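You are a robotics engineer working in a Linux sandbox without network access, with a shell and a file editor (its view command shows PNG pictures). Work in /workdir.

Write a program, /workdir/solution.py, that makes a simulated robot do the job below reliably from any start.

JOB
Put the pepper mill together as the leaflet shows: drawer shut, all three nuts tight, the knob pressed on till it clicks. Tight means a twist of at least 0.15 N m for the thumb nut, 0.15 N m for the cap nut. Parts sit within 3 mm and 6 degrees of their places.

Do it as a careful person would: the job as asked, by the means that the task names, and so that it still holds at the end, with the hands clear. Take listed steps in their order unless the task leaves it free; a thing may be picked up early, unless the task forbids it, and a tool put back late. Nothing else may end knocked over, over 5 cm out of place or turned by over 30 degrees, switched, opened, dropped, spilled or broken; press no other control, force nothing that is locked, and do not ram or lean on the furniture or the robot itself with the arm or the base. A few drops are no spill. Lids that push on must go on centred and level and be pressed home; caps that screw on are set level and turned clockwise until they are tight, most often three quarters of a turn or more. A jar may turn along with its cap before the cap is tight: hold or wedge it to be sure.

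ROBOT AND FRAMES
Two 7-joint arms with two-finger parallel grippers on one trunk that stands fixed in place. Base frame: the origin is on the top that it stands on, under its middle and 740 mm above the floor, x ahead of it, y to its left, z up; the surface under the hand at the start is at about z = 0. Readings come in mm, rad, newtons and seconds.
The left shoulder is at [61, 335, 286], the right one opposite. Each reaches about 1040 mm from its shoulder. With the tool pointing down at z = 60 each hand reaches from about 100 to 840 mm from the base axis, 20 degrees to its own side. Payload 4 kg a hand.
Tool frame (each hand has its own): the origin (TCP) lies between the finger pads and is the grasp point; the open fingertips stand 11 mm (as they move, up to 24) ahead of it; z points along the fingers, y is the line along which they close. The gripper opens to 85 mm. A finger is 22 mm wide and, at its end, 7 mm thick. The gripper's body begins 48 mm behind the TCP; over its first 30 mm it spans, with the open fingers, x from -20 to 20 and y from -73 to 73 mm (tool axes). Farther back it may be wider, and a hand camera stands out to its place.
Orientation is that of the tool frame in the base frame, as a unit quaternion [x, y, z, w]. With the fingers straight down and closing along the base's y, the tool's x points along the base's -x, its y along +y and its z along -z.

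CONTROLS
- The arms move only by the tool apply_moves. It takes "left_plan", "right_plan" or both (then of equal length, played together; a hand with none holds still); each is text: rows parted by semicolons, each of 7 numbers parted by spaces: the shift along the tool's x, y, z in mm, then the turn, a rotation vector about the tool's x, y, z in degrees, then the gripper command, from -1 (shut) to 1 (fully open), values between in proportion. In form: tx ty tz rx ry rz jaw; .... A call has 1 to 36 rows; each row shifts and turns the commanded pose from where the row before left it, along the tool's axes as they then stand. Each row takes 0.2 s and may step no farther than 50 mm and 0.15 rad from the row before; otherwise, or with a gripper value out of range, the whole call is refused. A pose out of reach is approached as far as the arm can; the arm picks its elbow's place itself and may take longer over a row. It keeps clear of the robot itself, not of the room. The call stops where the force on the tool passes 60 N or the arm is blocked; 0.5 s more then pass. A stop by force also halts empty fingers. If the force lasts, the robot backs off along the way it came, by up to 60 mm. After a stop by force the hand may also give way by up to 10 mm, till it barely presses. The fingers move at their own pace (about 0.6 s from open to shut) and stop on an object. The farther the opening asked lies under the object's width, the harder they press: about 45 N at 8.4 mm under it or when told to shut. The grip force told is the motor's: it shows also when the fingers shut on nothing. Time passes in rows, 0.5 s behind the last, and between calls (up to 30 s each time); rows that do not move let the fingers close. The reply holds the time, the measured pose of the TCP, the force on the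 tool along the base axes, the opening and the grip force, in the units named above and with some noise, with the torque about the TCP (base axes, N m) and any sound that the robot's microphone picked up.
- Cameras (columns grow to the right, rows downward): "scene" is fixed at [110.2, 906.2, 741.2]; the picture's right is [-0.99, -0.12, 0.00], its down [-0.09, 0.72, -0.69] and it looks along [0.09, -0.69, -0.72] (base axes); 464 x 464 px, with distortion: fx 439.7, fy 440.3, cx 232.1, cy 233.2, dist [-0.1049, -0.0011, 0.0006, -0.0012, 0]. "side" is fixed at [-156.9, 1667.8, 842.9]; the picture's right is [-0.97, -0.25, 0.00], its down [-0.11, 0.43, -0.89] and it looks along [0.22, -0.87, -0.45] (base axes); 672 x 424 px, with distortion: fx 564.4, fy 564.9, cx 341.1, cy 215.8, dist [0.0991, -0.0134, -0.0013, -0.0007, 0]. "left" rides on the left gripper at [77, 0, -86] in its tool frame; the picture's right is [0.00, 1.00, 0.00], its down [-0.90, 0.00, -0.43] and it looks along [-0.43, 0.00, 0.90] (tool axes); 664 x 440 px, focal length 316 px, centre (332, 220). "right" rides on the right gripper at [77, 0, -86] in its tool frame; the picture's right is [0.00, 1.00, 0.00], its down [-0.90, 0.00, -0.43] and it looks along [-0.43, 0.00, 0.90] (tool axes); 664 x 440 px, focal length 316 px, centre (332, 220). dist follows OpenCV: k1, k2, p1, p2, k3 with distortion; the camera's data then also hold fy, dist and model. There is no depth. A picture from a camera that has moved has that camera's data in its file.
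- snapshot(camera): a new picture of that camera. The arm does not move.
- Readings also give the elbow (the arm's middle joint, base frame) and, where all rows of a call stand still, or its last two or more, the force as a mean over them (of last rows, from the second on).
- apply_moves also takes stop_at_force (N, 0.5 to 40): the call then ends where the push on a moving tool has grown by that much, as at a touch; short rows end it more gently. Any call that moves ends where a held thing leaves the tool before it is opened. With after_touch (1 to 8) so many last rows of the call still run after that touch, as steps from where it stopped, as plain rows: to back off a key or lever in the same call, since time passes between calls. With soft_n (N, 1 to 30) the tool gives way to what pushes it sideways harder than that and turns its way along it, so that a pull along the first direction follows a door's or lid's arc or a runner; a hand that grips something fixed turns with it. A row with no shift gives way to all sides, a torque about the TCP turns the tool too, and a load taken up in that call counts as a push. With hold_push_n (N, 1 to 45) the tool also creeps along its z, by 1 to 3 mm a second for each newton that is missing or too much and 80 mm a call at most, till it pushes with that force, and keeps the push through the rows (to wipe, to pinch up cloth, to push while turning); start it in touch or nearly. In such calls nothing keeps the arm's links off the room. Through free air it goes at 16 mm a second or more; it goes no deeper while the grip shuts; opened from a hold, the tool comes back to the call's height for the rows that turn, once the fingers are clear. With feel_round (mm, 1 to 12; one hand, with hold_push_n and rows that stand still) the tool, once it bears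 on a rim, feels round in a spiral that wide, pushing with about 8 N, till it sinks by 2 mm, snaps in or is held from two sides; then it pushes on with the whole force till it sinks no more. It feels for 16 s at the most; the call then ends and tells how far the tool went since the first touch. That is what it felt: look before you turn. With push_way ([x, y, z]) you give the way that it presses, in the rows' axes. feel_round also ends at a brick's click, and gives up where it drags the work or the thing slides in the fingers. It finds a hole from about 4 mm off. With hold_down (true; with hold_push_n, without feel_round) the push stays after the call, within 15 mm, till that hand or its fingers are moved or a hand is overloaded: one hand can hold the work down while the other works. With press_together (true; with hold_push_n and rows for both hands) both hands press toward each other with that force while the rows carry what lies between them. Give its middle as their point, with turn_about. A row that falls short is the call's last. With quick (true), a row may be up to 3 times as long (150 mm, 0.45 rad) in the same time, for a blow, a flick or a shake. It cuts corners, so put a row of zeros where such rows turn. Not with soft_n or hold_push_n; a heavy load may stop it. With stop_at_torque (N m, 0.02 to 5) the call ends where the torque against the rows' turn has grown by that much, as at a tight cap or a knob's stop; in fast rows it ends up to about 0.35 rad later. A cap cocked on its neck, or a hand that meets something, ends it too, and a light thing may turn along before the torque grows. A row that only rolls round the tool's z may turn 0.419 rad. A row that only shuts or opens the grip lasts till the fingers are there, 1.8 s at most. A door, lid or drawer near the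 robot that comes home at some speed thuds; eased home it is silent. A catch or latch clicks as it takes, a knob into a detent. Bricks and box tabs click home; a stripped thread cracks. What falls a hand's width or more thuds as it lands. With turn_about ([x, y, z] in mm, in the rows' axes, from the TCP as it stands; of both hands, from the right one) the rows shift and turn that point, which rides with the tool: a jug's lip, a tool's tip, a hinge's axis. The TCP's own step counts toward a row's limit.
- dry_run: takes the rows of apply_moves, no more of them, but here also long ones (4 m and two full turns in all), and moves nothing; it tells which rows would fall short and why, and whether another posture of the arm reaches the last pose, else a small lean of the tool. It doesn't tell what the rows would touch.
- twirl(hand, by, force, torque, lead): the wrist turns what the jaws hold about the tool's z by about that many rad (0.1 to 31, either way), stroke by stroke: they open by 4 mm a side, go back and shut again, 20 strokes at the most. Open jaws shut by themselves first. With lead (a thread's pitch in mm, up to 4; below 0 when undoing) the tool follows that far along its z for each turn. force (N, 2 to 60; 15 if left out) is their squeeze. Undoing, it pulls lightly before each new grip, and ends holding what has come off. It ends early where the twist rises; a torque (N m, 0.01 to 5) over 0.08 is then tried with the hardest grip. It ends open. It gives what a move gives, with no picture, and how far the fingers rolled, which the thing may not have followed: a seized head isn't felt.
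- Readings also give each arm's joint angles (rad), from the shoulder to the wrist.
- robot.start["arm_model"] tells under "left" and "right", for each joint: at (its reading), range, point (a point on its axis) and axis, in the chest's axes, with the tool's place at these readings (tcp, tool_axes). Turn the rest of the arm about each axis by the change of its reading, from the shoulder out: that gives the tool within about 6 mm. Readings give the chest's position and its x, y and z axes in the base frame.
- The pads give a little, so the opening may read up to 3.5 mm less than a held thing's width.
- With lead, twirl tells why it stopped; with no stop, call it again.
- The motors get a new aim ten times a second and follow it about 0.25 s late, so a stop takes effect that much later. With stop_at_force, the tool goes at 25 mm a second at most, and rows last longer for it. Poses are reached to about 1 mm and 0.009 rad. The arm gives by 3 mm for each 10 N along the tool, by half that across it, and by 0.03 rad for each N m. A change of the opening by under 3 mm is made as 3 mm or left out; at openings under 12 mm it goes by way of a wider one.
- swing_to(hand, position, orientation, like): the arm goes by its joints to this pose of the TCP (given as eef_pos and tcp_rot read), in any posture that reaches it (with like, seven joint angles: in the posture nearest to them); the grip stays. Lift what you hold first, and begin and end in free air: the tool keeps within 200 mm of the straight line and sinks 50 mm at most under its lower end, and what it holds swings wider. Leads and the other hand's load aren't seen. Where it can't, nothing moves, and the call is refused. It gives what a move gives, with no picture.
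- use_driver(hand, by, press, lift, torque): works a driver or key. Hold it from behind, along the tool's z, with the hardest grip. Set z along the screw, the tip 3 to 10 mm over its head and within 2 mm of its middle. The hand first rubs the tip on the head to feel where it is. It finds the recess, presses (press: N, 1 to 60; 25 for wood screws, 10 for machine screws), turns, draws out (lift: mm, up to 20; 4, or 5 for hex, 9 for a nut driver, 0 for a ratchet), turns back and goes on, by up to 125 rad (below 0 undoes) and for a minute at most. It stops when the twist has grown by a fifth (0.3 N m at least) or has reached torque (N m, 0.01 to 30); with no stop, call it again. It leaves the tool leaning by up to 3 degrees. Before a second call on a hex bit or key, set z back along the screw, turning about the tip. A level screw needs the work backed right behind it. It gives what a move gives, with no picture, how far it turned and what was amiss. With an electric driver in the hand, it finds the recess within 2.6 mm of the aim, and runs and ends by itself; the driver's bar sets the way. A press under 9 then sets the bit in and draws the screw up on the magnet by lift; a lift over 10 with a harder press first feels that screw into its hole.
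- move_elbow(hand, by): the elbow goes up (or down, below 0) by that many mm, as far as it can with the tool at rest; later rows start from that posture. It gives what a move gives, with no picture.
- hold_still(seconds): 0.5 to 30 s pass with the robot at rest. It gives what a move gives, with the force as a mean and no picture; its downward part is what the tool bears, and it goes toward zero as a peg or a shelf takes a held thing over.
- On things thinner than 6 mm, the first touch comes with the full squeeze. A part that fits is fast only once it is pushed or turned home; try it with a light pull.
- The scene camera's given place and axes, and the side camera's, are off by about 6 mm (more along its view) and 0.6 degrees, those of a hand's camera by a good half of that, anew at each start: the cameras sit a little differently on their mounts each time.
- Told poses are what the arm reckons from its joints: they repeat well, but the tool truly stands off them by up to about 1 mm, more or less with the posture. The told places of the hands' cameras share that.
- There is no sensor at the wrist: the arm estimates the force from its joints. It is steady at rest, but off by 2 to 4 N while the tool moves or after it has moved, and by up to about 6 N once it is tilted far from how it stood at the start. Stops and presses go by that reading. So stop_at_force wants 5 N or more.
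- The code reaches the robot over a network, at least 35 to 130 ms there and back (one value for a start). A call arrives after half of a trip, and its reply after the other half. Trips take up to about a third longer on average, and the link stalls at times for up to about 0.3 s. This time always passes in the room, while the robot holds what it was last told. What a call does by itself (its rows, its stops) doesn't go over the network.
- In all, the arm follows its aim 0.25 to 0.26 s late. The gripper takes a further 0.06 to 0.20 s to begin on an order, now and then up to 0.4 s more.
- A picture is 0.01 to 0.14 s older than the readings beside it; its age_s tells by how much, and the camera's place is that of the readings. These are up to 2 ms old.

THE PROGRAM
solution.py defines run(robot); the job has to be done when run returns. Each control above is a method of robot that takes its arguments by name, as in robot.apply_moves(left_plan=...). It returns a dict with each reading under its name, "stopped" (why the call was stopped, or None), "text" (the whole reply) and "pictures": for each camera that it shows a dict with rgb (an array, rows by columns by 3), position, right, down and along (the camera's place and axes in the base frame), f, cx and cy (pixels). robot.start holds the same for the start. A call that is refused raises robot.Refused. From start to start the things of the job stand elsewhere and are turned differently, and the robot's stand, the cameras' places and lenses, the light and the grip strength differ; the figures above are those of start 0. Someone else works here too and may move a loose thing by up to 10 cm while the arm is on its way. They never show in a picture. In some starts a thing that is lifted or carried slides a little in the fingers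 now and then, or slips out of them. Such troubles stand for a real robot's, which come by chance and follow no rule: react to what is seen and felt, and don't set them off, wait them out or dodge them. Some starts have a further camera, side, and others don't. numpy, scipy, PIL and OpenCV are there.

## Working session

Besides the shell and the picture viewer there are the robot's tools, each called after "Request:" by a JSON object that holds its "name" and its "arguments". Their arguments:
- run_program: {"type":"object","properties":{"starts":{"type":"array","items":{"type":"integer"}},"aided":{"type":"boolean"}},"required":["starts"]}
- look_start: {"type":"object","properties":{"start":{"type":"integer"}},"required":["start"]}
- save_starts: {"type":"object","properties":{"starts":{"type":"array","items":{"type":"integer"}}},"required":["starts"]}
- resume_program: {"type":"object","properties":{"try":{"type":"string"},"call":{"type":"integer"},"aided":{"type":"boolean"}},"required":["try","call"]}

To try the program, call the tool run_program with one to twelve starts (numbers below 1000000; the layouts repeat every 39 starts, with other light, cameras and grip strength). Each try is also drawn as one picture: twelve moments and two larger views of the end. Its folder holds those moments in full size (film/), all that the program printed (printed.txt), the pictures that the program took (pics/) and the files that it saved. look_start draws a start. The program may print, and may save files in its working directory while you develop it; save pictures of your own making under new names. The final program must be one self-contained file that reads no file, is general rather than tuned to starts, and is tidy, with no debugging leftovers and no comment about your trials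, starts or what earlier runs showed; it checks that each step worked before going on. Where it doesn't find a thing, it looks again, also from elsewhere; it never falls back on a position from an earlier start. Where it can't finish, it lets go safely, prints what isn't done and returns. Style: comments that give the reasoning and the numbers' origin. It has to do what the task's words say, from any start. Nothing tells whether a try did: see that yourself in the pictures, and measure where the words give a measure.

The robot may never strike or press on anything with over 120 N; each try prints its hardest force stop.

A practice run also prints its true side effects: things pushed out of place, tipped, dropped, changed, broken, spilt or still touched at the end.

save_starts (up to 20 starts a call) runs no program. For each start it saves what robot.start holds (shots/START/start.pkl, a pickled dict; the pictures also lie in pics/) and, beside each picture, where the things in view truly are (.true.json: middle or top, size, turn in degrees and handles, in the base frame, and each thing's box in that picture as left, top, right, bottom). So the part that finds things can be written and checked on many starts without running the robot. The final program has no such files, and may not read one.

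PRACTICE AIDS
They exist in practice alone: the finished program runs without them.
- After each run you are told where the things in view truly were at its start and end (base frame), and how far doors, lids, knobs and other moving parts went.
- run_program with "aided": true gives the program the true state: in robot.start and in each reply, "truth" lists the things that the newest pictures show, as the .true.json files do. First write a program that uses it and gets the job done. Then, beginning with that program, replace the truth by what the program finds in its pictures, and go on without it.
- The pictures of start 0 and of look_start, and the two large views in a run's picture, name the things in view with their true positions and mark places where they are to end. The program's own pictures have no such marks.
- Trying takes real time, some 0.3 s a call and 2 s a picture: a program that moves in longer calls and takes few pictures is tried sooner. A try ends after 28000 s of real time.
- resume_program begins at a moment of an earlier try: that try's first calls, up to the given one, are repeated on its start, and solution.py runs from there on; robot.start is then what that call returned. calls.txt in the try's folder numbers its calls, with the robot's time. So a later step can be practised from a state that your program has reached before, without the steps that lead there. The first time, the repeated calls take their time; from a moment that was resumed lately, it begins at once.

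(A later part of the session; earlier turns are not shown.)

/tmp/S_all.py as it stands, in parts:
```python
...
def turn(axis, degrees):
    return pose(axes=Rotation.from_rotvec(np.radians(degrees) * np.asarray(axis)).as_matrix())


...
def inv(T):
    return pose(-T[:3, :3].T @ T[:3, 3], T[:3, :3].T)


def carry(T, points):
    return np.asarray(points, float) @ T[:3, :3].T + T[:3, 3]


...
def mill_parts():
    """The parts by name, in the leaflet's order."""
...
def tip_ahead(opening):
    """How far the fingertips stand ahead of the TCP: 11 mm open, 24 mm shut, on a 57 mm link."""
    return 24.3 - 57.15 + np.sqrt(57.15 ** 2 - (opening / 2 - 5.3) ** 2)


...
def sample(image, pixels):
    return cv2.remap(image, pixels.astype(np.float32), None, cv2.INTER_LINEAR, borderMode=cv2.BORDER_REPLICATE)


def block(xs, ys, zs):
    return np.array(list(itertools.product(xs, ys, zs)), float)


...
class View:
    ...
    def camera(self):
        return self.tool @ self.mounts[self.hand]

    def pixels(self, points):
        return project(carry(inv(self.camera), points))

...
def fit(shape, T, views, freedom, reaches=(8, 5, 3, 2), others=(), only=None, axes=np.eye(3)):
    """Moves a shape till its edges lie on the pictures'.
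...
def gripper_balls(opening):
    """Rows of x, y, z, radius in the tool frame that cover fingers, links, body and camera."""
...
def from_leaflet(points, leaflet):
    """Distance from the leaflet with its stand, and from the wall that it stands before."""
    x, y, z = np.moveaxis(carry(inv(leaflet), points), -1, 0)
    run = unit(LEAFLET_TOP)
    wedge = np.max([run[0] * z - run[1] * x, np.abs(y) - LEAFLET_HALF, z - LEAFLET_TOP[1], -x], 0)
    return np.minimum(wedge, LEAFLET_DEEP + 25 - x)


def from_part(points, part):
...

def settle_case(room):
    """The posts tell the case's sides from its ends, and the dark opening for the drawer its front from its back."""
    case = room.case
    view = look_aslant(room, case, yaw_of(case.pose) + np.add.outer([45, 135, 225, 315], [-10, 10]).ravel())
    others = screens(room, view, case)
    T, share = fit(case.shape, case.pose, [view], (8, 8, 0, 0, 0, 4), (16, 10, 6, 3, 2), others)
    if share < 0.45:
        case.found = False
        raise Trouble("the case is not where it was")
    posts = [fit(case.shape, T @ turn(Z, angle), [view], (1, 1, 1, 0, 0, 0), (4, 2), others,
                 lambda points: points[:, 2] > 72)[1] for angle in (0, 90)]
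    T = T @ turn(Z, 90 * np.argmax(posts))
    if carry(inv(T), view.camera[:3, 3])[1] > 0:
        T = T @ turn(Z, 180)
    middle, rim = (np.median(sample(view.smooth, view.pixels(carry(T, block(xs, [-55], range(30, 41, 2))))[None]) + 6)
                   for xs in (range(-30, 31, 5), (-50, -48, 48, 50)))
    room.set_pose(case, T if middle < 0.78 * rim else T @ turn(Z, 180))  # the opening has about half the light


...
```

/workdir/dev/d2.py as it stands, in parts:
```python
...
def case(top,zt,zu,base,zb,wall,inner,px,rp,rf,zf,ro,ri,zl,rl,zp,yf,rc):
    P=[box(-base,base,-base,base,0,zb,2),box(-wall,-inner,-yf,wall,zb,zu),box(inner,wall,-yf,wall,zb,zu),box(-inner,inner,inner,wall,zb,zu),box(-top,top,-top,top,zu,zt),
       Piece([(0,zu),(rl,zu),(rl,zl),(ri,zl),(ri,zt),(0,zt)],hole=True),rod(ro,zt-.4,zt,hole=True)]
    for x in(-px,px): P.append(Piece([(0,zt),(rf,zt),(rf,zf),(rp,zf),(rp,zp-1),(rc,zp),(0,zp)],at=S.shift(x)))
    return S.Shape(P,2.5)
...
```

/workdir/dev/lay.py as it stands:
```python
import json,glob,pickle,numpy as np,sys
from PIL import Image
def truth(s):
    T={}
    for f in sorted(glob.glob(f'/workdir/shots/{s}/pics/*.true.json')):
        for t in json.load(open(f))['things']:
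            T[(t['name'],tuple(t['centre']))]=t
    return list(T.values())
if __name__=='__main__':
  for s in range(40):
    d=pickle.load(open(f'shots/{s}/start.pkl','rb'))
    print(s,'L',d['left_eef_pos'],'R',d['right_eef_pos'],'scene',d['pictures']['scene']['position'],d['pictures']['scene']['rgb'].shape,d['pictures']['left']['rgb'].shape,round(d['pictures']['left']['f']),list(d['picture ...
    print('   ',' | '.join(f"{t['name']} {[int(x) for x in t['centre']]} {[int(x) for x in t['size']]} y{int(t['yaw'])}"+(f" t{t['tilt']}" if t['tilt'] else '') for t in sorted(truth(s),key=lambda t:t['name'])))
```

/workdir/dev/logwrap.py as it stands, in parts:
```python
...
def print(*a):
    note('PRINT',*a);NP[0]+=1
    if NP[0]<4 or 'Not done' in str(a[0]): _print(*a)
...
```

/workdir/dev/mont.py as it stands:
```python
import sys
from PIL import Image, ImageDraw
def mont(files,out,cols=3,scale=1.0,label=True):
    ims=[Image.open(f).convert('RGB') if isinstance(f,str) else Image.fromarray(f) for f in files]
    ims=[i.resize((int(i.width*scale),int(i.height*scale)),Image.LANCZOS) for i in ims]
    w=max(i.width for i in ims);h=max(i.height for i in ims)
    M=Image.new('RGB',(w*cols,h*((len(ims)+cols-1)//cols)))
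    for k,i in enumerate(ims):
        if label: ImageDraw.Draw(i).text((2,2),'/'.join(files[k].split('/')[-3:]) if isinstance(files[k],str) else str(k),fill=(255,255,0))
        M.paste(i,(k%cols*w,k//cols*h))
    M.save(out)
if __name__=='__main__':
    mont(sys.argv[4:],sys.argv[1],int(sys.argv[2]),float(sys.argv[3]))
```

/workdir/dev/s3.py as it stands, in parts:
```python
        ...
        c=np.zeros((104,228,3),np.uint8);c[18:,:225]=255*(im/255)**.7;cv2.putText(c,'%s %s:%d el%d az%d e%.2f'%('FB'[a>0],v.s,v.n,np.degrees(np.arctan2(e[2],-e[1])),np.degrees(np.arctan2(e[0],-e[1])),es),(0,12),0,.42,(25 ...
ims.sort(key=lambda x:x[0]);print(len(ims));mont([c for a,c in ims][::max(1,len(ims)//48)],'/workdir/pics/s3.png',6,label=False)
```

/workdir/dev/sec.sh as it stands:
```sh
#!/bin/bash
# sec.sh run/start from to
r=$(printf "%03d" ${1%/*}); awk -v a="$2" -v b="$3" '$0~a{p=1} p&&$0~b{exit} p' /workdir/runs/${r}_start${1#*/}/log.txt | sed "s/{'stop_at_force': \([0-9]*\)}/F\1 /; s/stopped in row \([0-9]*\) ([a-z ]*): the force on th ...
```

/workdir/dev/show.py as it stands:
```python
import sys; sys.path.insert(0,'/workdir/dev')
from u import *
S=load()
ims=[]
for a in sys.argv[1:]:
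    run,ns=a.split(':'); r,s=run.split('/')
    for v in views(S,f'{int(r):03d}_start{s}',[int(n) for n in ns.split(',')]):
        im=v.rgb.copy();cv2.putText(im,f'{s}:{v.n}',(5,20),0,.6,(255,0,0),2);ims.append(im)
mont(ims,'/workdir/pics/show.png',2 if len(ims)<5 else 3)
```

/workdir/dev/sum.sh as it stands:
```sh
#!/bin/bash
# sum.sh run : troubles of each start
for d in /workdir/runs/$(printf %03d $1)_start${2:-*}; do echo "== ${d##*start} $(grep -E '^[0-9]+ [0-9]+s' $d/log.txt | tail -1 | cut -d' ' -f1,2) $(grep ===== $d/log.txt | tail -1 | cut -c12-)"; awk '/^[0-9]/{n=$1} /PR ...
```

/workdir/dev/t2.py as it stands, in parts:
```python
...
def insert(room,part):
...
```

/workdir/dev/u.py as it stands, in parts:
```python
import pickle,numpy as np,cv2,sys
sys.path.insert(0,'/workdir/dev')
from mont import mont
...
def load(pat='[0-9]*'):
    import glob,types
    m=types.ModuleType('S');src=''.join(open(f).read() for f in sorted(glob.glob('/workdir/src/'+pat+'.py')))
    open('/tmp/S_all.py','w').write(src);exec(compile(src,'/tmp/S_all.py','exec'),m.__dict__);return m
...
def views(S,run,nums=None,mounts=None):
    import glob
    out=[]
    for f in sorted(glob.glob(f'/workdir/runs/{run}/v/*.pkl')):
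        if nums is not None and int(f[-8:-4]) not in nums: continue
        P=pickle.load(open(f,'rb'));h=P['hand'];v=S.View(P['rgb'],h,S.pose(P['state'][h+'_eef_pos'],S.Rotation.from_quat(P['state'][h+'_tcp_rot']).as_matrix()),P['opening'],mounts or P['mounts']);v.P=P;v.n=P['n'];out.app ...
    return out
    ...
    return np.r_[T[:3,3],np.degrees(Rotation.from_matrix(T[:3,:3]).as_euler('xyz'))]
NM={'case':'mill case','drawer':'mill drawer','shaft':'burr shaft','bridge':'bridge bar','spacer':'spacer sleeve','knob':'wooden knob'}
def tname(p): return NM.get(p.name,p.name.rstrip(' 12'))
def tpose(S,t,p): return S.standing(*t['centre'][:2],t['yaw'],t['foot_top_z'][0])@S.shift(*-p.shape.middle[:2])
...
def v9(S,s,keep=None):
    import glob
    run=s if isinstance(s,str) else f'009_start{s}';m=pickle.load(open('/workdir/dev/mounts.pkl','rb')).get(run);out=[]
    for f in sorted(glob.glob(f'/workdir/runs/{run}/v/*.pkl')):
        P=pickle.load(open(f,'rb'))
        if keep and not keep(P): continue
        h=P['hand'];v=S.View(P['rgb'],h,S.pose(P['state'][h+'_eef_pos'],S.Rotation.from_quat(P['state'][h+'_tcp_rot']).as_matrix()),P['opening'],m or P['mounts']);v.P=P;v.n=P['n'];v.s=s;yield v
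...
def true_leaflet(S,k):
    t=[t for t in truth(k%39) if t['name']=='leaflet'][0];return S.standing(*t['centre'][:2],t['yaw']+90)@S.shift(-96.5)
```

```bash
cd /workdir; python3 dev/show.py 10/2:28,138 10/7:19 10/3:95; N=14 dev/sum.sh 10
```

```text
== 10 697 1911s fit_cap
  74 slide_drawer: the drawer is not where it was
  138 SETTLE ring burr 0.83 lean 0 [-0.2, -0.6, -0.2] 0
  320 thumb_nuts: the thumb nut 2 has slid in the fingers
  464 thumb_nuts: the thumb nut 1 does not get tight
  539 thumb_nuts: the thumb nut 1 does not get tight
  611 fit_crank: the crank has slid in the fingers
  697 time cap
== 11 606 1478s shut_drawer
  184 stack: the fingers met something on their way to the hopper
  193 stack: the fingers met something on their way to the hopper
  541 fit_knob: the knob has slid in the fingers
== 13 546 1358s shut_drawer
  170 SETTLE shaft 0.84 lean 0 [-0.9, 0.7, -0.5] 0
== 15 619 1566s shut_drawer
  473 SETTLE cap nut 0.83 lean 0 [0.3, -0.0, -0.7] 0
== 16 569 1369s shut_drawer
== 2 740 1900s thumb_nuts
  28 BAD front [0.47, 0.79, 0.09] -179
  83 slide_drawer: the case is not where it was
  116 slide_drawer: the drawer does not shut
  131 slide_drawer: the drawer is not in the case
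  138 BAD front [0.81, 0.95, 0.09] -180
  145 SETTLE drawer 0.54 lean 0 [-1.0, 0.6, -4.1] 6
  160 slide_drawer: the drawer has slid in the fingers
  178 SETTLE drawer 0.84 lean 0 [-0.1, 0.2, 0.1] 0
  210 slide_drawer: the case is not where it was
  218 slide_drawer: the drawer is not in the case
  231 SETTLE drawer 0.6 lean 0 [-0.1, -0.1, -4.3] 6
  274 slide_drawer: the drawer has slid in the fingers
  295 SETTLE drawer 0.59 lean 0 [1.4, -0.5, -0.2] 0
  324 slide_drawer: the case is not where it was
== 3 642 1904s thumb_nuts
  95 slide_drawer: the case is not where it was
  394 thumb_nuts: the thumb nut 2 does not get tight
  479 thumb_nuts: the thumb nut 2 does not get tight
  564 thumb_nuts: the thumb nut 2 does not get tight
  642 time cap
== 5 633 1904s thumb_nuts
  214 stack: the fingers met something on their way to the bridge
  410 thumb_nuts: the thumb nut 2 does not get tight
  495 thumb_nuts: the thumb nut 2 does not get tight
  580 thumb_nuts: the thumb nut 2 does not get tight
  633 time cap
== 7 654 1902s thumb_nuts
  19 BAD front [0.86, 0.95, 0.11] -180
  58 make_room: the case has slipped out of the left hand
  137 stack: the ring burr has slipped out of the left hand
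  149 SETTLE ring burr 0.85 lean 0 [-0.7, 0.7, 0.1] 0
  436 thumb_nuts: the thumb nut 2 does not get tight
  521 thumb_nuts: the thumb nut 2 does not get tight
  606 thumb_nuts: the thumb nut 2 does not get tight
  654 time cap
== 9 565 1901s thumb_nuts
  418 thumb_nuts: the thumb nut 1 does not get tight
  491 thumb_nuts: the thumb nut 1 does not get tight
  562 thumb_nuts: the thumb nut 1 does not get tight
  565 time cap
```

View /workdir/pics/show.png

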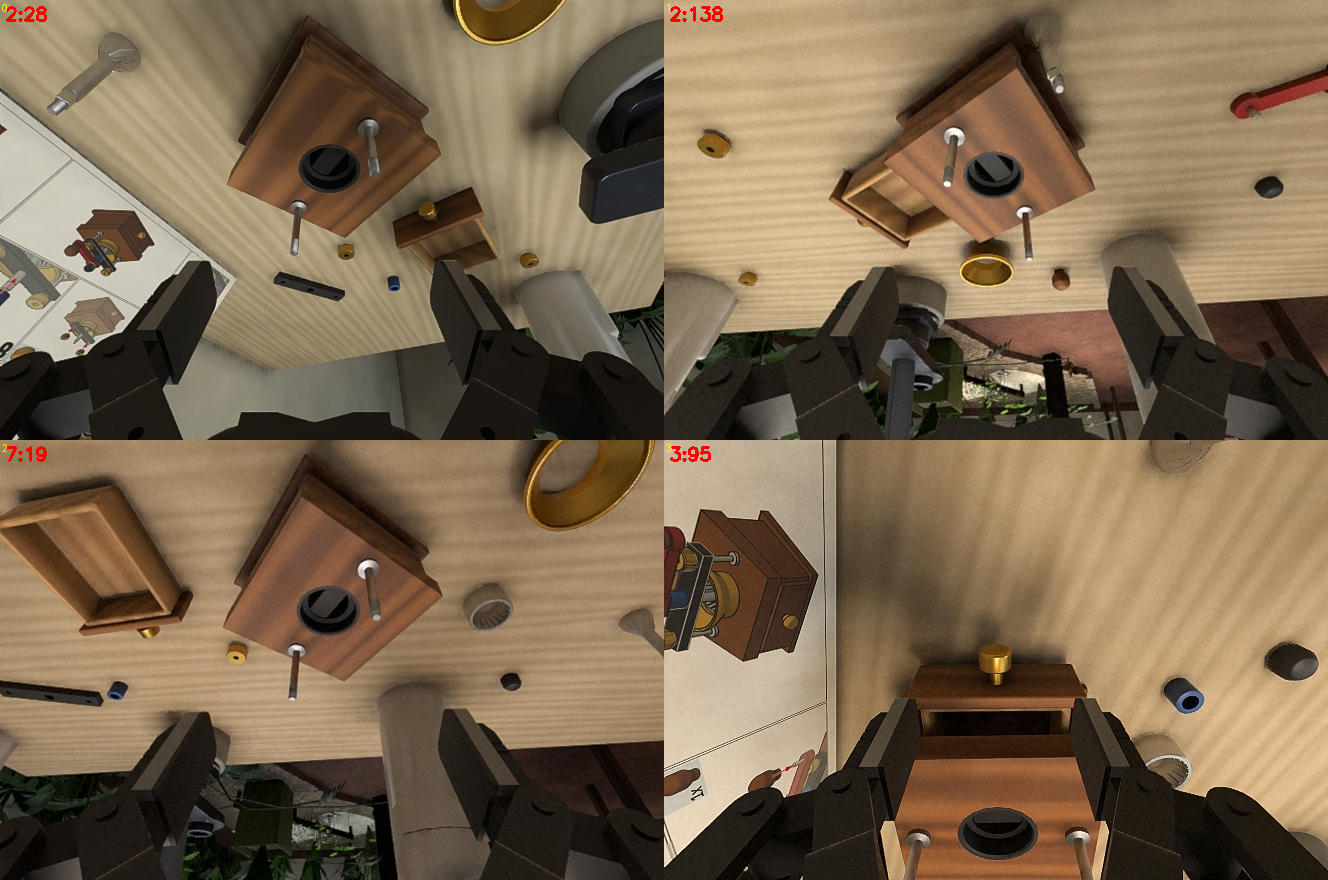

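```bash
cd /workdir; cat > dev/s4.py <<'E'
import sys,time,glob; sys.path.insert(0,'/workdir/dev')
from u import *
S=load();case=S.mill_parts()['case'];ims=[]
import os
for d in sorted(glob.glob('/workdir/runs/%03d_start*'%int(sys.argv[1]))):
  for v in v9(S,os.path.basename(d),lambda P:'settle_case' in P['stack']):
    t=[t for t in v.P['truth'] or [] if t['name']=='mill case']
    T0=tpose(S,t[0],case);eye=v.camera[:3,3]
    T1,sh=S.fit(case.shape,T0,[v],(8,8,0,0,0,4),(16,10,6,3,2))
    a=180*(S.carry(S.inv(T1),eye)[1]>0);T=T1@S.turn(S.Z,a);e=S.carry(S.inv(T),eye)-(0,-55,25)
    g=S.block(np.arange(-56,56.1,.5),[-55],np.arange(52,9,-.5)).reshape(225,-1,3).transpose(1,0,2)
    im=S.sample(v.smooth,v.pixels(S.carry(T,g)))
    m,r=(np.median(S.sample(v.smooth, v.pixels(S.carry(T, S.block(xs, [-55], range(30, 41, 2))))[None]) + 6) for xs in (range(-30, 31, 5), (-50, -48, 48, 50)))
    c=np.zeros((104,228,3),np.uint8);c[18:,:225]=255*(im/255)**.6;cv2.putText(c,'%s %s:%d el%d az%d r%.2f s%.2f'%('FB'[a>0],d.split('start')[1],v.n,np.degrees(np.arctan2(e[2],-e[1])),np.degrees(np.arctan2(e[0],-e[1])),m/r,sh),(0,12),0,.4,(255,255,0),1);ims.append(c)
mont(ims,'/workdir/pics/s3.png',5,label=False)
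E
python3 dev/s4.py 10; dev/sec.sh 10/3 '===== slide_drawer' '===== stack' | sed -n 18,60p
```

```text
77 143s apply r [167.4 157.4 78.4] yaw108.1 tilt0.2 F[0.4 -0.1 0.1] Tz0.02 w17.6 
78 152s swing r [292.7 -63.4 180.2] yaw-75.2 tilt0.3 F[-0.7 -0.4 -0.3] Tz-0.03 w17.6 
79 153s apply r [292.6 -63.4 180.0] yaw-75.2 tilt0.3 F[-0.8 -0.5 -0.4] Tz-0.02 w17.6 
80 snap right
   # load drawer True 0.91 0.89 [0.85 -0.1 -0.14] [-0.68 0.04 -0.01] before [-1.2 1.2 0.0] 1 after [-0.9 0.6 0.1]
   # case [0.92] moved [0.68 -0.21 -0.02] [0.1 -0.0 -0.5] 
81 156s swing r [346.1 -268.3 219.9] yaw-75.5 tilt0.5 F[0.1 -1.6 0.5] Tz0.05 w17.6 
82 158s swing r [346.2 -268.1 122.1] yaw-75.5 tilt0.5 F[-0.1 0.5 0.3] Tz0.05 w17.6 
83 159s apply r [346.2 -268.6 50.9] yaw-75.5 tilt0.6 F[0.2 -2.0 -0.5] Tz0.02 w17.6 
84 160s apply r [346.4 -268.0 50.2] yaw-75.5 tilt0.6 F[0.2 -2.3 -0.4] Tz0.05 w17.6 
85 snap right
   # load drawer True 0.89 0.89 [0.51 -0.01 0.1] [-0.66 -0.02 0.3] before [0.2 0.3 0.8] 1 after [0.3 -0.0 0.7]
86 161s apply r [345.1 -265.5 49.8] yaw-75.9 tilt1.1 F[0.6 -1.1 -0.5] Tz0.03 w17.6 
87 164s apply r F7 [334.9 -222.8 49.7] yaw-75.7 tilt1.2 F[1.0 -2.6 -0.1] Tz0.09 w17.6 
88 166s apply r [322.9 -178.7 47.8] yaw-75.9 tilt1.3 F[1.4 -1.0 0.0] Tz-0.08 w17.6 
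89 169s apply r [319.4 -163.5 47.6] yaw-75.8 tilt1.3 F[0.3 0.0 0.3] Tz0.00 w17.6 
90 170s apply r [319.5 -164.1 46.4] yaw-75.8 tilt1.3 F[0.4 -0.1 -0.6] Tz0.06 w33.6 
91 171s apply r [319.5 -164.3 107.6] yaw-75.8 tilt1.4 F[0.3 -1.2 0.1] Tz-0.01 w33.6 
92 172s swing r [319.8 -165.9 108.2] yaw-75.6 tilt0.2 F[0.7 -0.2 1.2] Tz-0.16 w33.6 
93 173s apply r [319.8 -165.9 108.2] yaw-75.1 tilt0.2 F[-0.1 -0.1 0.6] Tz-0.14 w60.5 
94 173s apply r [319.8 -165.9 108.2] yaw-75.1 tilt0.2 F[0.0 -0.1 0.6] Tz-0.14 w60.5 
95 snap right
   # case [0.28 0.9 0.0] moved [0.0 0.0 0.0] [6.1 -19.0 -0.5] 
   # PRINT slide_drawer: the case is not where it was
96 181s swing r [312.4 -117.9 300.3] yaw40.0 tilt0.1 F[1.3 -1.3 0.7] Tz-0.02 w60.5 
97 182s apply r [312.4 -117.9 300.2] yaw40.0 tilt0.1 F[1.2 -1.3 0.7] Tz-0.02 w85.1 
98 182s apply r [312.4 -117.9 300.2] yaw40.0 tilt0.1 F[1.2 -1.2 0.7] Tz-0.02 w85.1 
99 snap right
   # spot case
100 187s swing r [224.7 -424.8 560.4] yaw-30.9 tilt19.9 F[0.2 -1.6 1.6] Tz0.13 w85.1 
101 190s swing l [477.3 210.6 396.9] yaw-12.6 tilt10.0 F[-0.1 0.0 -0.1] Tz-0.05 w57.6 
102 193s swing l [314.3 -146.6 107.8] yaw-73.6 tilt0.1 F[-0.7 0.2 -1.0] Tz-0.16 w57.6 
103 194s apply l [314.7 -145.8 108.0] yaw-73.7 tilt0.1 F[-0.3 -0.1 -1.6] Tz-0.01 w60.8 
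104 195s apply l [314.7 -145.8 108.0] yaw-73.7 tilt0.1 F[-0.4 0.1 -1.4] Tz-0.01 w60.8 
105 snap left
   # case [0.83] moved [0.16 0.53 -0.4] [-1.0 0.4 -0.5] 
   # fitted drawer 0.83 [-0.08 -19.4 0.0 0.0 0.0 -0.0] true off [6.3 -19.4 0.2] 0
106 196s apply l [314.7 -145.8 108.0] yaw-73.7 tilt0.1 F[-0.4 -0.1 -1.5] Tz0.00 w33.6 
107 199s apply l F10 [318.7 -159.7 72.0] yaw-74.2 tilt0.0 F[0.9 -0.4 2.9] Tz0.09 w33.9 !! STOP 12
108 202s apply l [318.8 -158.7 73.4] yaw-74.2 tilt0.3 F[-1.3 -1.8 3.4] Tz-0.16 w0.0 
109 205s apply l [318.8 -159.7 72.4] yaw-74.3 tilt2.7 F[3.8 -13.9 29.9] Tz0.05 w0.0 
110 210s apply l [317.6 -153.6 65.6] yaw-74.3 tilt1.2 F[2.6 -8.8 22.9] Tz-0.02 w47.2 
111 211s apply l [314.7 -144.8 93.0] yaw-74.3 tilt0.1 F[0.1 -1.3 -1.2] Tz-0.07 w34.7 !! stopped in row 3 (left hand): the held thing left the tool; the commanded pose is now the measured oneTraceback (most recent call last):
  File "/workdir/dev/s4.py", line 14, in <module>
    c=np.zeros((104,228,3),np.uint8);c[18:,:225]=255*(im/255)**.6;cv2.putText(c,'%s %s:%d el%d az%d r%.2f s%.2f'%('FB'[a>0],d.split('start')[1],v.n,np.degrees(np.arctan2(e[2],-e[1])),np.degrees(np.arctan2(e[0],-e[1])),m/r,sh),(0,12),0,.4,(255,255,0),1);ims.append(c)
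                                                                                                                  ~~~~^^^^^
TypeError: string indices must be integers, not 'numpy.bool'
```

View /workdir/pics/s3.png

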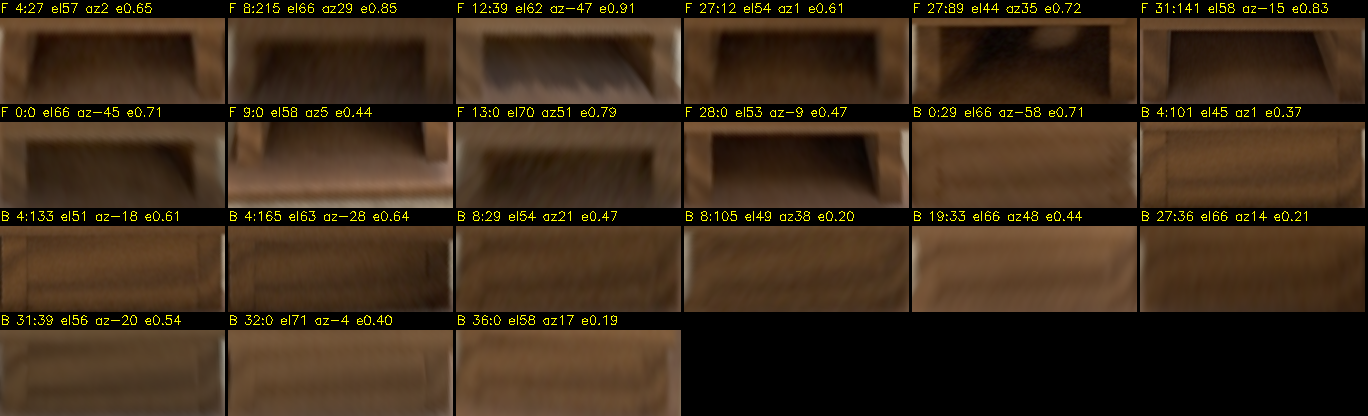

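```bash
cd /workdir; sed -i "s/'FB'\[a>0\]/'FB'[int(a>0)]/" dev/s4.py; python3 dev/s4.py 10; dev/sec.sh 10/3 '^111 ' '===== stack' ; for s in 5 7 9 10 11 13 15 16; do echo == $s; dev/sec.sh 10/$s '===== slide_drawer' '===== stack' | grep -A12 ' F7 ' | grep -E 'F7|#|apply' | sed -n '1,4p;8,10p'; done
```

```text
111 211s apply l [314.7 -144.8 93.0] yaw-74.3 tilt0.1 F[0.1 -1.3 -1.2] Tz-0.07 w34.7 !! stopped in row 3 (left hand): the held thing left the tool; the commanded pose is now the measured one
112 212s swing l [319.3 -164.8 107.4] yaw-74.3 tilt0.1 F[-1.2 0.4 -0.4] Tz0.02 w32.8 
113 214s apply l [319.6 -164.6 107.6] yaw-74.3 tilt0.1 F[-1.1 0.2 -0.1] Tz0.02 w60.0 
114 214s apply l [319.6 -164.6 107.7] yaw-74.3 tilt0.1 F[-1.3 0.3 0.0] Tz0.02 w60.0 
115 snap left
   # case [0.89] moved [0.23 0.11 0.01] [-0.8 0.6 -0.5] 
   # fitted drawer 0.8 [0.45 5.74 -0.0 -0.0 -0.0 0.0] true off [-0.1 5.1 0.2] 0
116 216s apply l [319.6 -164.6 107.7] yaw-74.3 tilt0.1 F[-1.1 0.3 0.0] Tz0.01 w32.8 
117 220s apply l F10 [317.8 -158.2 47.2] yaw-74.3 tilt0.3 F[0.5 0.6 -0.6] Tz0.08 w32.8 
118 221s apply l [317.9 -158.3 47.4] yaw-74.3 tilt0.2 F[0.4 0.2 -0.6] Tz0.06 w17.6 
119 223s apply l [313.8 -144.6 47.5] yaw-74.2 tilt0.1 F[0.2 -2.8 -0.2] Tz-0.09 w17.6 
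120 224s apply l [313.6 -143.9 47.4] yaw-74.3 tilt0.2 F[-1.3 -0.6 -0.4] Tz-0.04 w33.6 
121 225s apply l [318.5 -164.1 107.7] yaw-74.3 tilt0.2 F[-0.9 0.0 -0.3] Tz-0.25 w33.6 
122 226s swing l [319.2 -158.8 108.1] yaw-74.3 tilt0.2 F[0.4 -1.7 -0.8] Tz-0.03 w33.6 
123 227s apply l [319.2 -158.8 108.1] yaw-74.3 tilt0.2 F[0.5 -1.5 -0.8] Tz-0.04 w60.5 
124 228s apply l [319.2 -158.8 108.1] yaw-74.3 tilt0.2 F[0.2 -1.8 -0.6] Tz-0.03 w60.5 
125 snap left
   # case [0.88] moved [0.27 0.92 -0.07] [-0.8 0.6 -0.5] 
   # fitted drawer 0.75 [-0.44 13.65 0.0 0.0 -0.0 -0.0] true off [-3.9 12.5 0.2] 0
== 5
119 218s apply l F7 [235.2 -182.2 50.4] yaw-172.1 tilt0.1 F[-0.9 -0.2 -0.9] Tz-0.02 w17.7 
120 220s apply l [281.0 -175.5 49.0] yaw-172.1 tilt0.2 F[-0.7 -2.1 -0.4] Tz-0.04 w17.7 
121 222s apply l [294.9 -173.5 48.3] yaw-172.2 tilt0.2 F[-1.7 -1.7 -0.1] Tz-0.06 w17.7 
122 223s apply l [296.1 -173.1 48.3] yaw-172.2 tilt0.2 F[-0.1 -1.7 0.5] Tz0.03 w33.5 
   # case [0.82] moved [-0.69 1.39 0.15] [0.1 1.0 -0.5] 
   # fitted drawer 0.76 [-0.02 -0.79 0.0 -0.0 -0.0 0.0] true off [-0.4 -1.2 0.2] 0
== 7
107 196s apply l F7 [222.9 -226.9 50.7] yaw174.7 tilt0.5 F[3.5 -1.9 -0.6] Tz-0.12 w17.6 
108 198s apply l [267.5 -231.3 47.8] yaw174.8 tilt0.5 F[0.9 -2.5 -2.0] Tz0.23 w17.6 
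109 200s apply l [283.4 -232.9 48.5] yaw174.8 tilt0.4 F[2.3 -1.9 -0.5] Tz0.02 w17.6 
110 201s apply l [283.0 -232.6 48.0] yaw174.8 tilt0.4 F[2.8 -1.7 -0.1] Tz0.04 w33.6 
   # case [0.81] moved [-0.95 4.7 0.46] [0.5 1.1 -0.5] 
   # fitted drawer 0.85 [-0.19 -3.96 0.0 0.0 -0.0 -0.0] true off [-4.8 0.2 0.2] 0
116 207s apply l [282.1 -232.8 108.1] yaw174.7 tilt0.0 F[1.9 -1.4 -0.4] Tz0.05 w33.2 
== 9
119 214s apply r F7 [390.3 -13.4 51.1] yaw91.6 tilt0.6 F[0.1 1.5 -1.6] Tz-0.08 w17.6 
120 216s apply r [391.8 -58.7 47.9] yaw91.6 tilt0.6 F[0.7 1.3 -1.3] Tz-0.15 w17.6 
121 218s apply r [392.3 -73.3 48.2] yaw91.5 tilt0.7 F[-0.2 1.0 -1.9] Tz-0.24 w17.6 
122 219s apply r [392.3 -73.2 48.2] yaw91.5 tilt0.7 F[0.0 1.0 -1.5] Tz-0.23 w33.3 
   # case [0.92] moved [-1.17 5.06 1.12] [0.0 -0.9 -0.5] 
   # fitted drawer 0.95 [-0.61 -3.7 0.0 -0.0 -0.0 -0.0] true off [-0.1 5.2 0.2] 0
128 225s apply r [391.6 -71.7 108.1] yaw91.6 tilt0.2 F[1.2 -0.2 -0.4] Tz-0.21 w33.3 
== 10
101 195s apply l F7 [227.4 -191.1 49.9] yaw-107.7 tilt1.3 F[-0.3 0.2 -1.9] Tz-0.12 w17.5 
102 198s apply l [241.0 -147.7 48.5] yaw-107.7 tilt1.3 F[-0.6 -1.2 0.6] Tz-0.11 w17.5 
103 200s apply l [245.5 -134.4 48.0] yaw-107.7 tilt1.2 F[-0.8 -4.3 -1.0] Tz-0.05 w17.5 
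104 201s apply l [245.6 -133.1 48.2] yaw-107.7 tilt1.2 F[-0.3 -1.4 0.9] Tz-0.11 w33.7 
   # case [0.76] moved [-0.17 1.62 -0.11] [-0.6 -0.5 -0.5] 
   # fitted drawer 0.8 [0.46 -0.6 0.0 0.0 0.0 0.0] true off [-0.0 0.3 0.2] 0
== 11
118 225s apply r F7 [396.1 -330.8 50.8] yaw-79.8 tilt0.7 F[0.4 -0.6 -2.1] Tz-0.13 w17.6 
119 227s apply r [387.7 -286.3 48.1] yaw-80.0 tilt0.8 F[2.0 -1.2 -1.6] Tz-0.12 w17.6 
120 229s apply r [385.3 -272.0 48.9] yaw-80.2 tilt0.6 F[1.7 -3.6 -0.6] Tz-0.24 w17.6 
121 230s apply r [385.8 -271.3 48.6] yaw-80.2 tilt0.6 F[0.5 -0.4 0.0] Tz-0.11 w33.2 
   # case [0.87] moved [-0.1 1.21 -0.31] [-0.5 0.5 -0.5] 
   # fitted drawer 0.77 [0.27 -0.82 0.0 -0.0 0.0 0.0] true off [0.9 -2.0 0.2] 0
== 13
108 192s apply l F7 [432.7 186.5 50.2] yaw47.0 tilt0.1 F[0.3 0.6 -1.2] Tz-0.01 w17.6 
109 194s apply l [401.2 153.3 49.0] yaw47.0 tilt0.1 F[-0.5 -0.1 -1.4] Tz-0.02 w17.6 
110 196s apply l [391.9 143.4 49.0] yaw46.9 tilt0.2 F[0.5 3.1 -0.2] Tz-0.14 w17.6 
111 197s apply l [390.7 142.1 48.9] yaw46.9 tilt0.2 F[-0.4 0.5 0.9] Tz0.01 w33.1 
   # case [0.79] moved [-0.01 1.08 0.2] [-0.9 -0.9 -0.5] 
   # fitted drawer 0.71 [-0.04 -1.06 0.0 -0.0 -0.0 0.0] true off [0.7 1.7 0.2] 0
== 15
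85 161s apply l F7 [296.0 -272.7 50.8] yaw-117.9 tilt0.4 F[1.1 -3.0 0.6] Tz0.00 w17.6 
86 163s apply l [317.5 -232.2 48.6] yaw-117.8 tilt0.5 F[-0.6 0.0 0.2] Tz0.28 w17.6 
87 165s apply l [324.6 -218.8 48.7] yaw-117.8 tilt0.5 F[-0.1 -0.7 0.5] Tz0.15 w17.6 
88 166s apply l [324.7 -218.9 48.9] yaw-117.8 tilt0.4 F[0.3 -0.8 1.3] Tz0.12 w33.6 
   # case [0.79] moved [-0.96 4.99 1.08] [-0.6 1.1 -0.5] 
   # fitted drawer 0.82 [0.22 -3.71 0.0 -0.0 0.0 -0.0] true off [-1.1 -4.5 0.2] 0
94 172s apply l [323.2 -219.9 107.7] yaw-117.8 tilt0.3 F[1.1 -0.2 0.0] Tz0.12 w33.6 
== 16
110 196s apply r F7 [289.3 -61.0 51.9] yaw121.4 tilt0.8 F[-0.8 0.6 -2.0] Tz-0.07 w17.7 
111 198s apply r [313.4 -100.9 48.6] yaw121.4 tilt0.7 F[-0.7 1.2 -2.4] Tz-0.04 w17.7 
112 200s apply r [320.7 -112.5 48.4] yaw121.4 tilt0.7 F[-2.7 2.2 -3.0] Tz-0.08 w17.7 
113 202s apply r [321.4 -113.9 48.4] yaw121.4 tilt0.7 F[-1.6 -0.3 -2.0] Tz-0.06 w34.1 
   # case [0.92] moved [0.21 0.62 -0.28] [0.1 -0.1 -0.5] 
   # fitted drawer 0.88 [-0.52 -0.63 0.0 -0.0 -0.0 -0.0] true off [-0.4 1.2 0.2] 0
```

View /workdir/pics/s3.png

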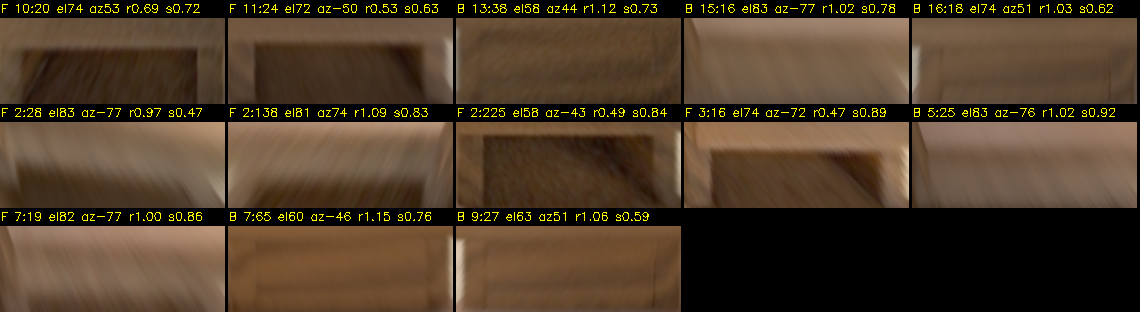

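```bash
cd /workdir; W=260 dev/sec.sh 10/11 '^180 ' '^205 ' | grep -v snap; echo; W=260 dev/sec.sh 10/5 '^211 ' '^228 '| grep -v snap; grep -E '^(184|193) ' runs/010_start11/log.txt | cut -c100-; grep -E '^(214) ' runs/010_start5/log.txt | cut -c100-; python3 dev/show.py 10/11:182,191 10/5:212
```

```text
180 309s apply r [250.9 -418.9 60.3] yaw0.1 tilt15.1 F[0.3 0.9 1.3] Tz-0.01 w65.6 
181 310s apply r [251.1 -418.9 60.6] yaw0.1 tilt14.9 F[0.4 0.7 1.4] Tz-0.02 w65.6 
   # loose hopper [0.78] [-1.8 -0.0 0.0] 0
183 311s apply r [249.1 -418.8 56.4] yaw0.1 tilt14.9 F[2.8 0.6 0.6] Tz0.07 w65.6 
184 312s apply r F10 [247.5 -419.3 48.9] yaw0.3 tilt14.6 F[1.4 0.4 5.3] Tz-0.03 w64.0 !! STOP 5
   # PRINT stack: the fingers met something on their way to the hopper
185 316s apply r [249.4 -418.9 59.3] yaw0.2 tilt14.8 F[-0.1 0.1 -1.6] Tz-0.11 w63.6 
186 318s swing r [259.2 -419.1 121.0] yaw-0.2 tilt15.1 F[0.5 0.9 -0.4] Tz-0.17 w63.6 
187 318s apply r [259.4 -419.0 121.2] yaw-0.1 tilt15.1 F[0.7 1.3 0.0] Tz-0.14 w63.6 
   # loose hopper [0.8] [-0.1 0.2 0.0] 0
189 321s apply r [243.8 -418.9 62.8] yaw-0.2 tilt15.1 F[2.2 1.0 0.4] Tz0.08 w63.6 
190 322s apply r [243.9 -418.8 63.1] yaw-0.2 tilt15.1 F[2.1 0.9 0.5] Tz0.08 w63.6 
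   # loose hopper [0.51] [0.6 0.1 0.0] 0
192 323s apply r [244.4 -418.9 58.0] yaw-0.1 tilt15.1 F[1.5 1.5 0.0] Tz0.02 w63.6 
193 324s apply r F10 [241.8 -419.0 50.2] yaw-0.1 tilt15.1 F[1.5 1.5 2.8] Tz0.05 w63.6 !! STOP 5
   # PRINT stack: the fingers met something on their way to the hopper
194 328s apply r [244.9 -418.7 63.2] yaw-0.2 tilt14.9 F[-1.3 -1.6 0.2] Tz-0.12 w63.6 
195 329s apply r [244.9 -418.7 63.0] yaw-0.2 tilt15.1 F[-1.4 -1.8 0.4] Tz-0.12 w85.2 
196 331s swing r [264.4 -429.0 137.7] yaw-19.9 tilt15.2 F[1.4 0.3 0.2] Tz-0.04 w85.2 
197 332s apply r [264.2 -428.9 137.4] yaw-19.9 tilt15.2 F[1.4 0.3 0.3] Tz-0.04 w85.2 
   # loose hopper [0.94] [-0.2 0.7 0.0] 0
199 335s apply r [248.7 -423.1 79.9] yaw-19.9 tilt15.2 F[1.1 0.0 0.1] Tz0.11 w85.2 
200 335s apply r [248.8 -423.0 80.2] yaw-19.9 tilt15.2 F[1.1 -0.2 0.0] Tz0.10 w85.2 
   # loose hopper [0.87] [-0.0 0.6 0.0] 0
202 337s apply r [247.6 -422.4 74.5] yaw-19.9 tilt15.2 F[1.3 -0.5 1.4] Tz-0.01 w85.2 
203 339s apply r F10 [238.8 -419.3 40.9] yaw-19.9 tilt15.2 F[2.1 0.8 0.5] Tz0.13 w85.2 
204 341s apply r [239.0 -419.4 41.2] yaw-20.0 tilt15.2 F[2.6 0.7 0.7] Tz0.11 w72.0 

211 352s apply l [481.0 -116.3 68.6] yaw-91.6 tilt0.2 F[-0.5 -0.8 0.3] Tz0.04 w38.4 
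   # loose bridge [0.97] [-0.3 0.1 0.0] 0
213 353s apply l [480.8 -116.4 63.3] yaw-91.6 tilt0.2 F[-0.8 -0.6 0.1] Tz0.06 w38.4 
214 356s apply l F10 [482.0 -116.3 30.2] yaw-91.5 tilt0.3 F[2.4 -0.4 -0.6] Tz0.06 w38.1 !! STOP 9
   # PRINT stack: the fingers met something on their way to the bridge
215 359s apply l [480.8 -116.9 69.1] yaw-91.7 tilt0.2 F[-0.1 -0.9 0.3] Tz0.00 w38.4 
216 360s swing l [480.9 -116.9 129.0] yaw-91.6 tilt0.2 F[-0.8 -1.6 -0.3] Tz-0.04 w38.4 
217 361s apply l [480.8 -116.8 128.6] yaw-91.6 tilt0.2 F[-0.9 -1.5 -0.3] Tz-0.03 w38.4 
   # loose bridge [0.95] [-0.3 0.3 0.0] 0
219 364s apply l [480.8 -117.0 67.9] yaw-91.6 tilt0.3 F[-1.4 -1.5 1.5] Tz0.01 w38.4 
220 365s apply l [480.8 -117.0 68.6] yaw-91.6 tilt0.2 F[-1.4 -1.4 1.5] Tz0.02 w38.4 
   # loose bridge [0.95] [-0.4 0.1 0.0] 0
222 367s apply l [481.0 -117.3 63.5] yaw-91.6 tilt0.2 F[-1.0 -1.6 1.4] Tz0.10 w38.4 
223 369s apply l F10 [482.1 -117.1 30.6] yaw-91.5 tilt0.3 F[3.1 -0.9 3.7] Tz0.25 w38.4 
224 370s apply l [480.9 -117.2 27.6] yaw-91.5 tilt0.2 F[0.8 -0.6 -0.1] Tz0.03 w22.0 
225 371s apply l [480.7 -117.0 68.6] yaw-91.5 tilt0.3 F[0.2 -0.5 -1.5] Tz-0.06 w22.0 
226 373s swing l [480.8 -117.0 220.1] yaw-91.5 tilt0.2 F[0.2 -1.1 -2.6] Tz-0.05 w22.0 
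227 376s swing l [199.4 -155.4 160.1] yaw-90.3 tilt0.2 F[-0.7 -0.4 -1.6] Tz-0.09 w22.0 
3 w64.0 q3=0.03 q7=0.21 !! stopped in row 5 (right hand): the force on the tool changed by as much as was asked; the commanded pose now lies on the row's line, as far along as the tool got
5 w63.6 q3=0.04 q7=0.20 !! stopped in row 5 (right hand): the force on the tool changed by as much as was asked; the commanded pose now lies on the row's line, as far along as the tool got
.06 w38.1 q3=-0.03 q7=0.77 !! stopped in row 9 (left hand): the force on the tool changed by as much as was asked; the commanded pose now lies on the row's line, as far along as the tool got
```

View /workdir/pics/show.png

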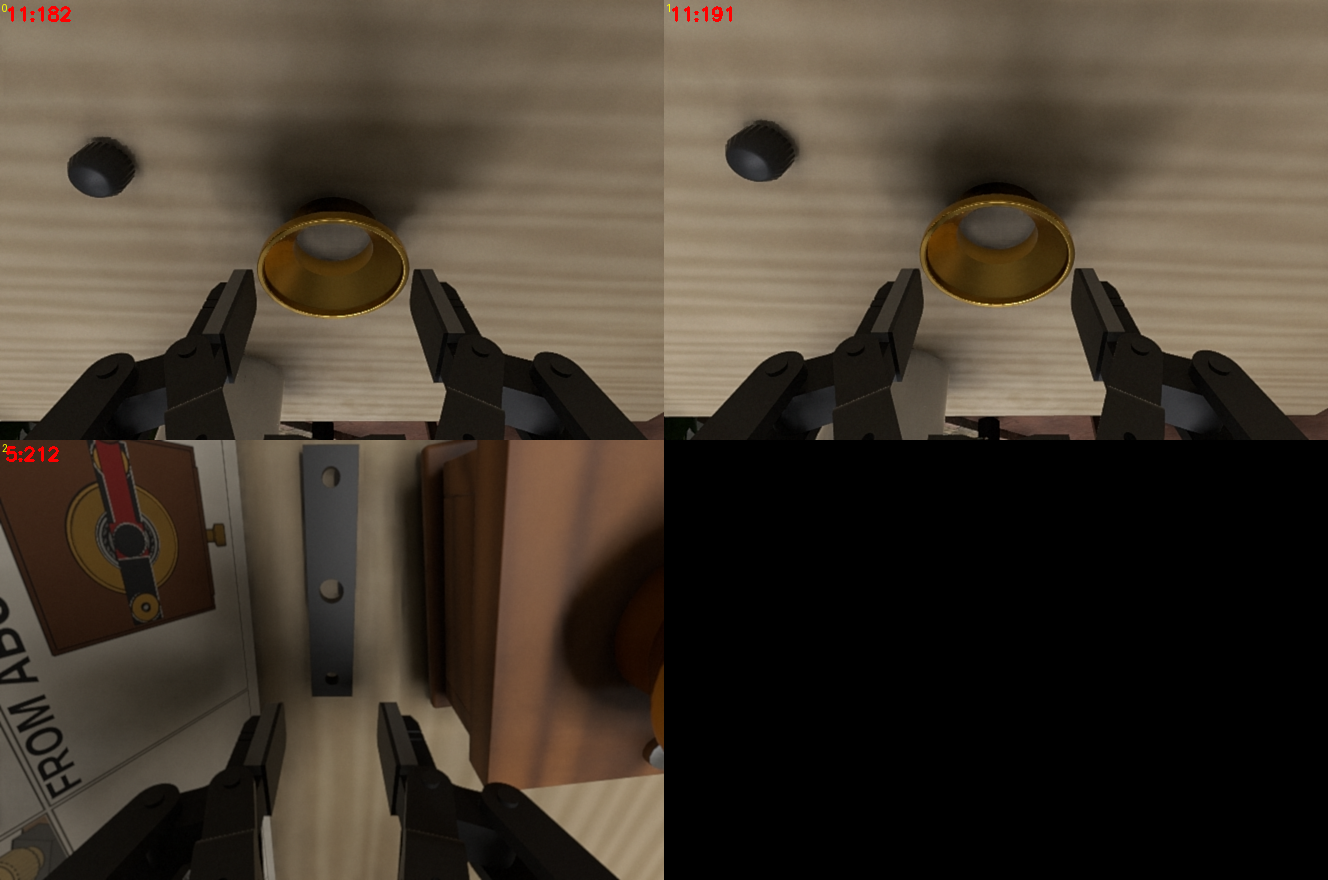

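```bash
cd /workdir; cat > /tmp/a.py <<'E'
import sys; sys.path.insert(0,'/workdir/dev')
from u import *
S=load();v=views(S,'010_start5',[212])[0];P=S.mill_parts()
for n,(T,f,s) in v.P['parts'].items(): P[n].pose=T
tool=v.tool.copy();tool[:3,3]=[482,-116.3,30.2]
B=S.gripper_balls(38.4);C=S.carry(tool,B[:,:3])
for n in ('case','hopper','drawer','shaft'):
    g=S.from_part(C,P[n])-B[:,3];print(n,g.min(),B[g.argmin()],S.carry(S.inv(tool)@P[n].pose,[0,0,0]))
g=S.from_leaflet(C,v.P['leaflet'])-B[:,3];print('leaf',g.min(),B[g.argmin()]);g=S.from_leaflet(C,true_leaflet(S,5))-B[:,3];print('leaf',g.min())
print(S.carry(S.inv(tool)@P['case'].pose,S.block((-59,59),(-59,59),(70,))), S.carry(S.inv(tool)@P['case'].pose,[(46,0,121),(-46,0,121)]),S.tip_ahead(38.4))
E
python3 /tmp/a.py
```

```text
case 3.830550819152709 [  0.    47.18 -64.    22.  ] [ 50.54 108.07  30.06]
hopper 21.302780535468827 [  0.    47.18 -64.    22.  ] [ 50.42 108.05 -39.94]
drawer 24.691886467643698 [  0.    31.2  -33.42  21.  ] [ 53.95 129.39  20.05]
shaft 47.78318195019713 [  0.    47.18 -64.    22.  ] [ 50.75 108.1  -25.94]
leaf 18.619342496170862 [ 11.   -26.7   22.58   0.  ]
leaf 15.353961868527858
[[  1.58 175.7  -39.87]
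 [-17.23  59.21 -39.8 ]
 [118.07 156.89 -40.08]
 [ 99.26  40.4  -40.  ]] [[ 95.74 100.7  -91.02]
 [  4.92 115.36 -90.86]] 22.583856982894496
```

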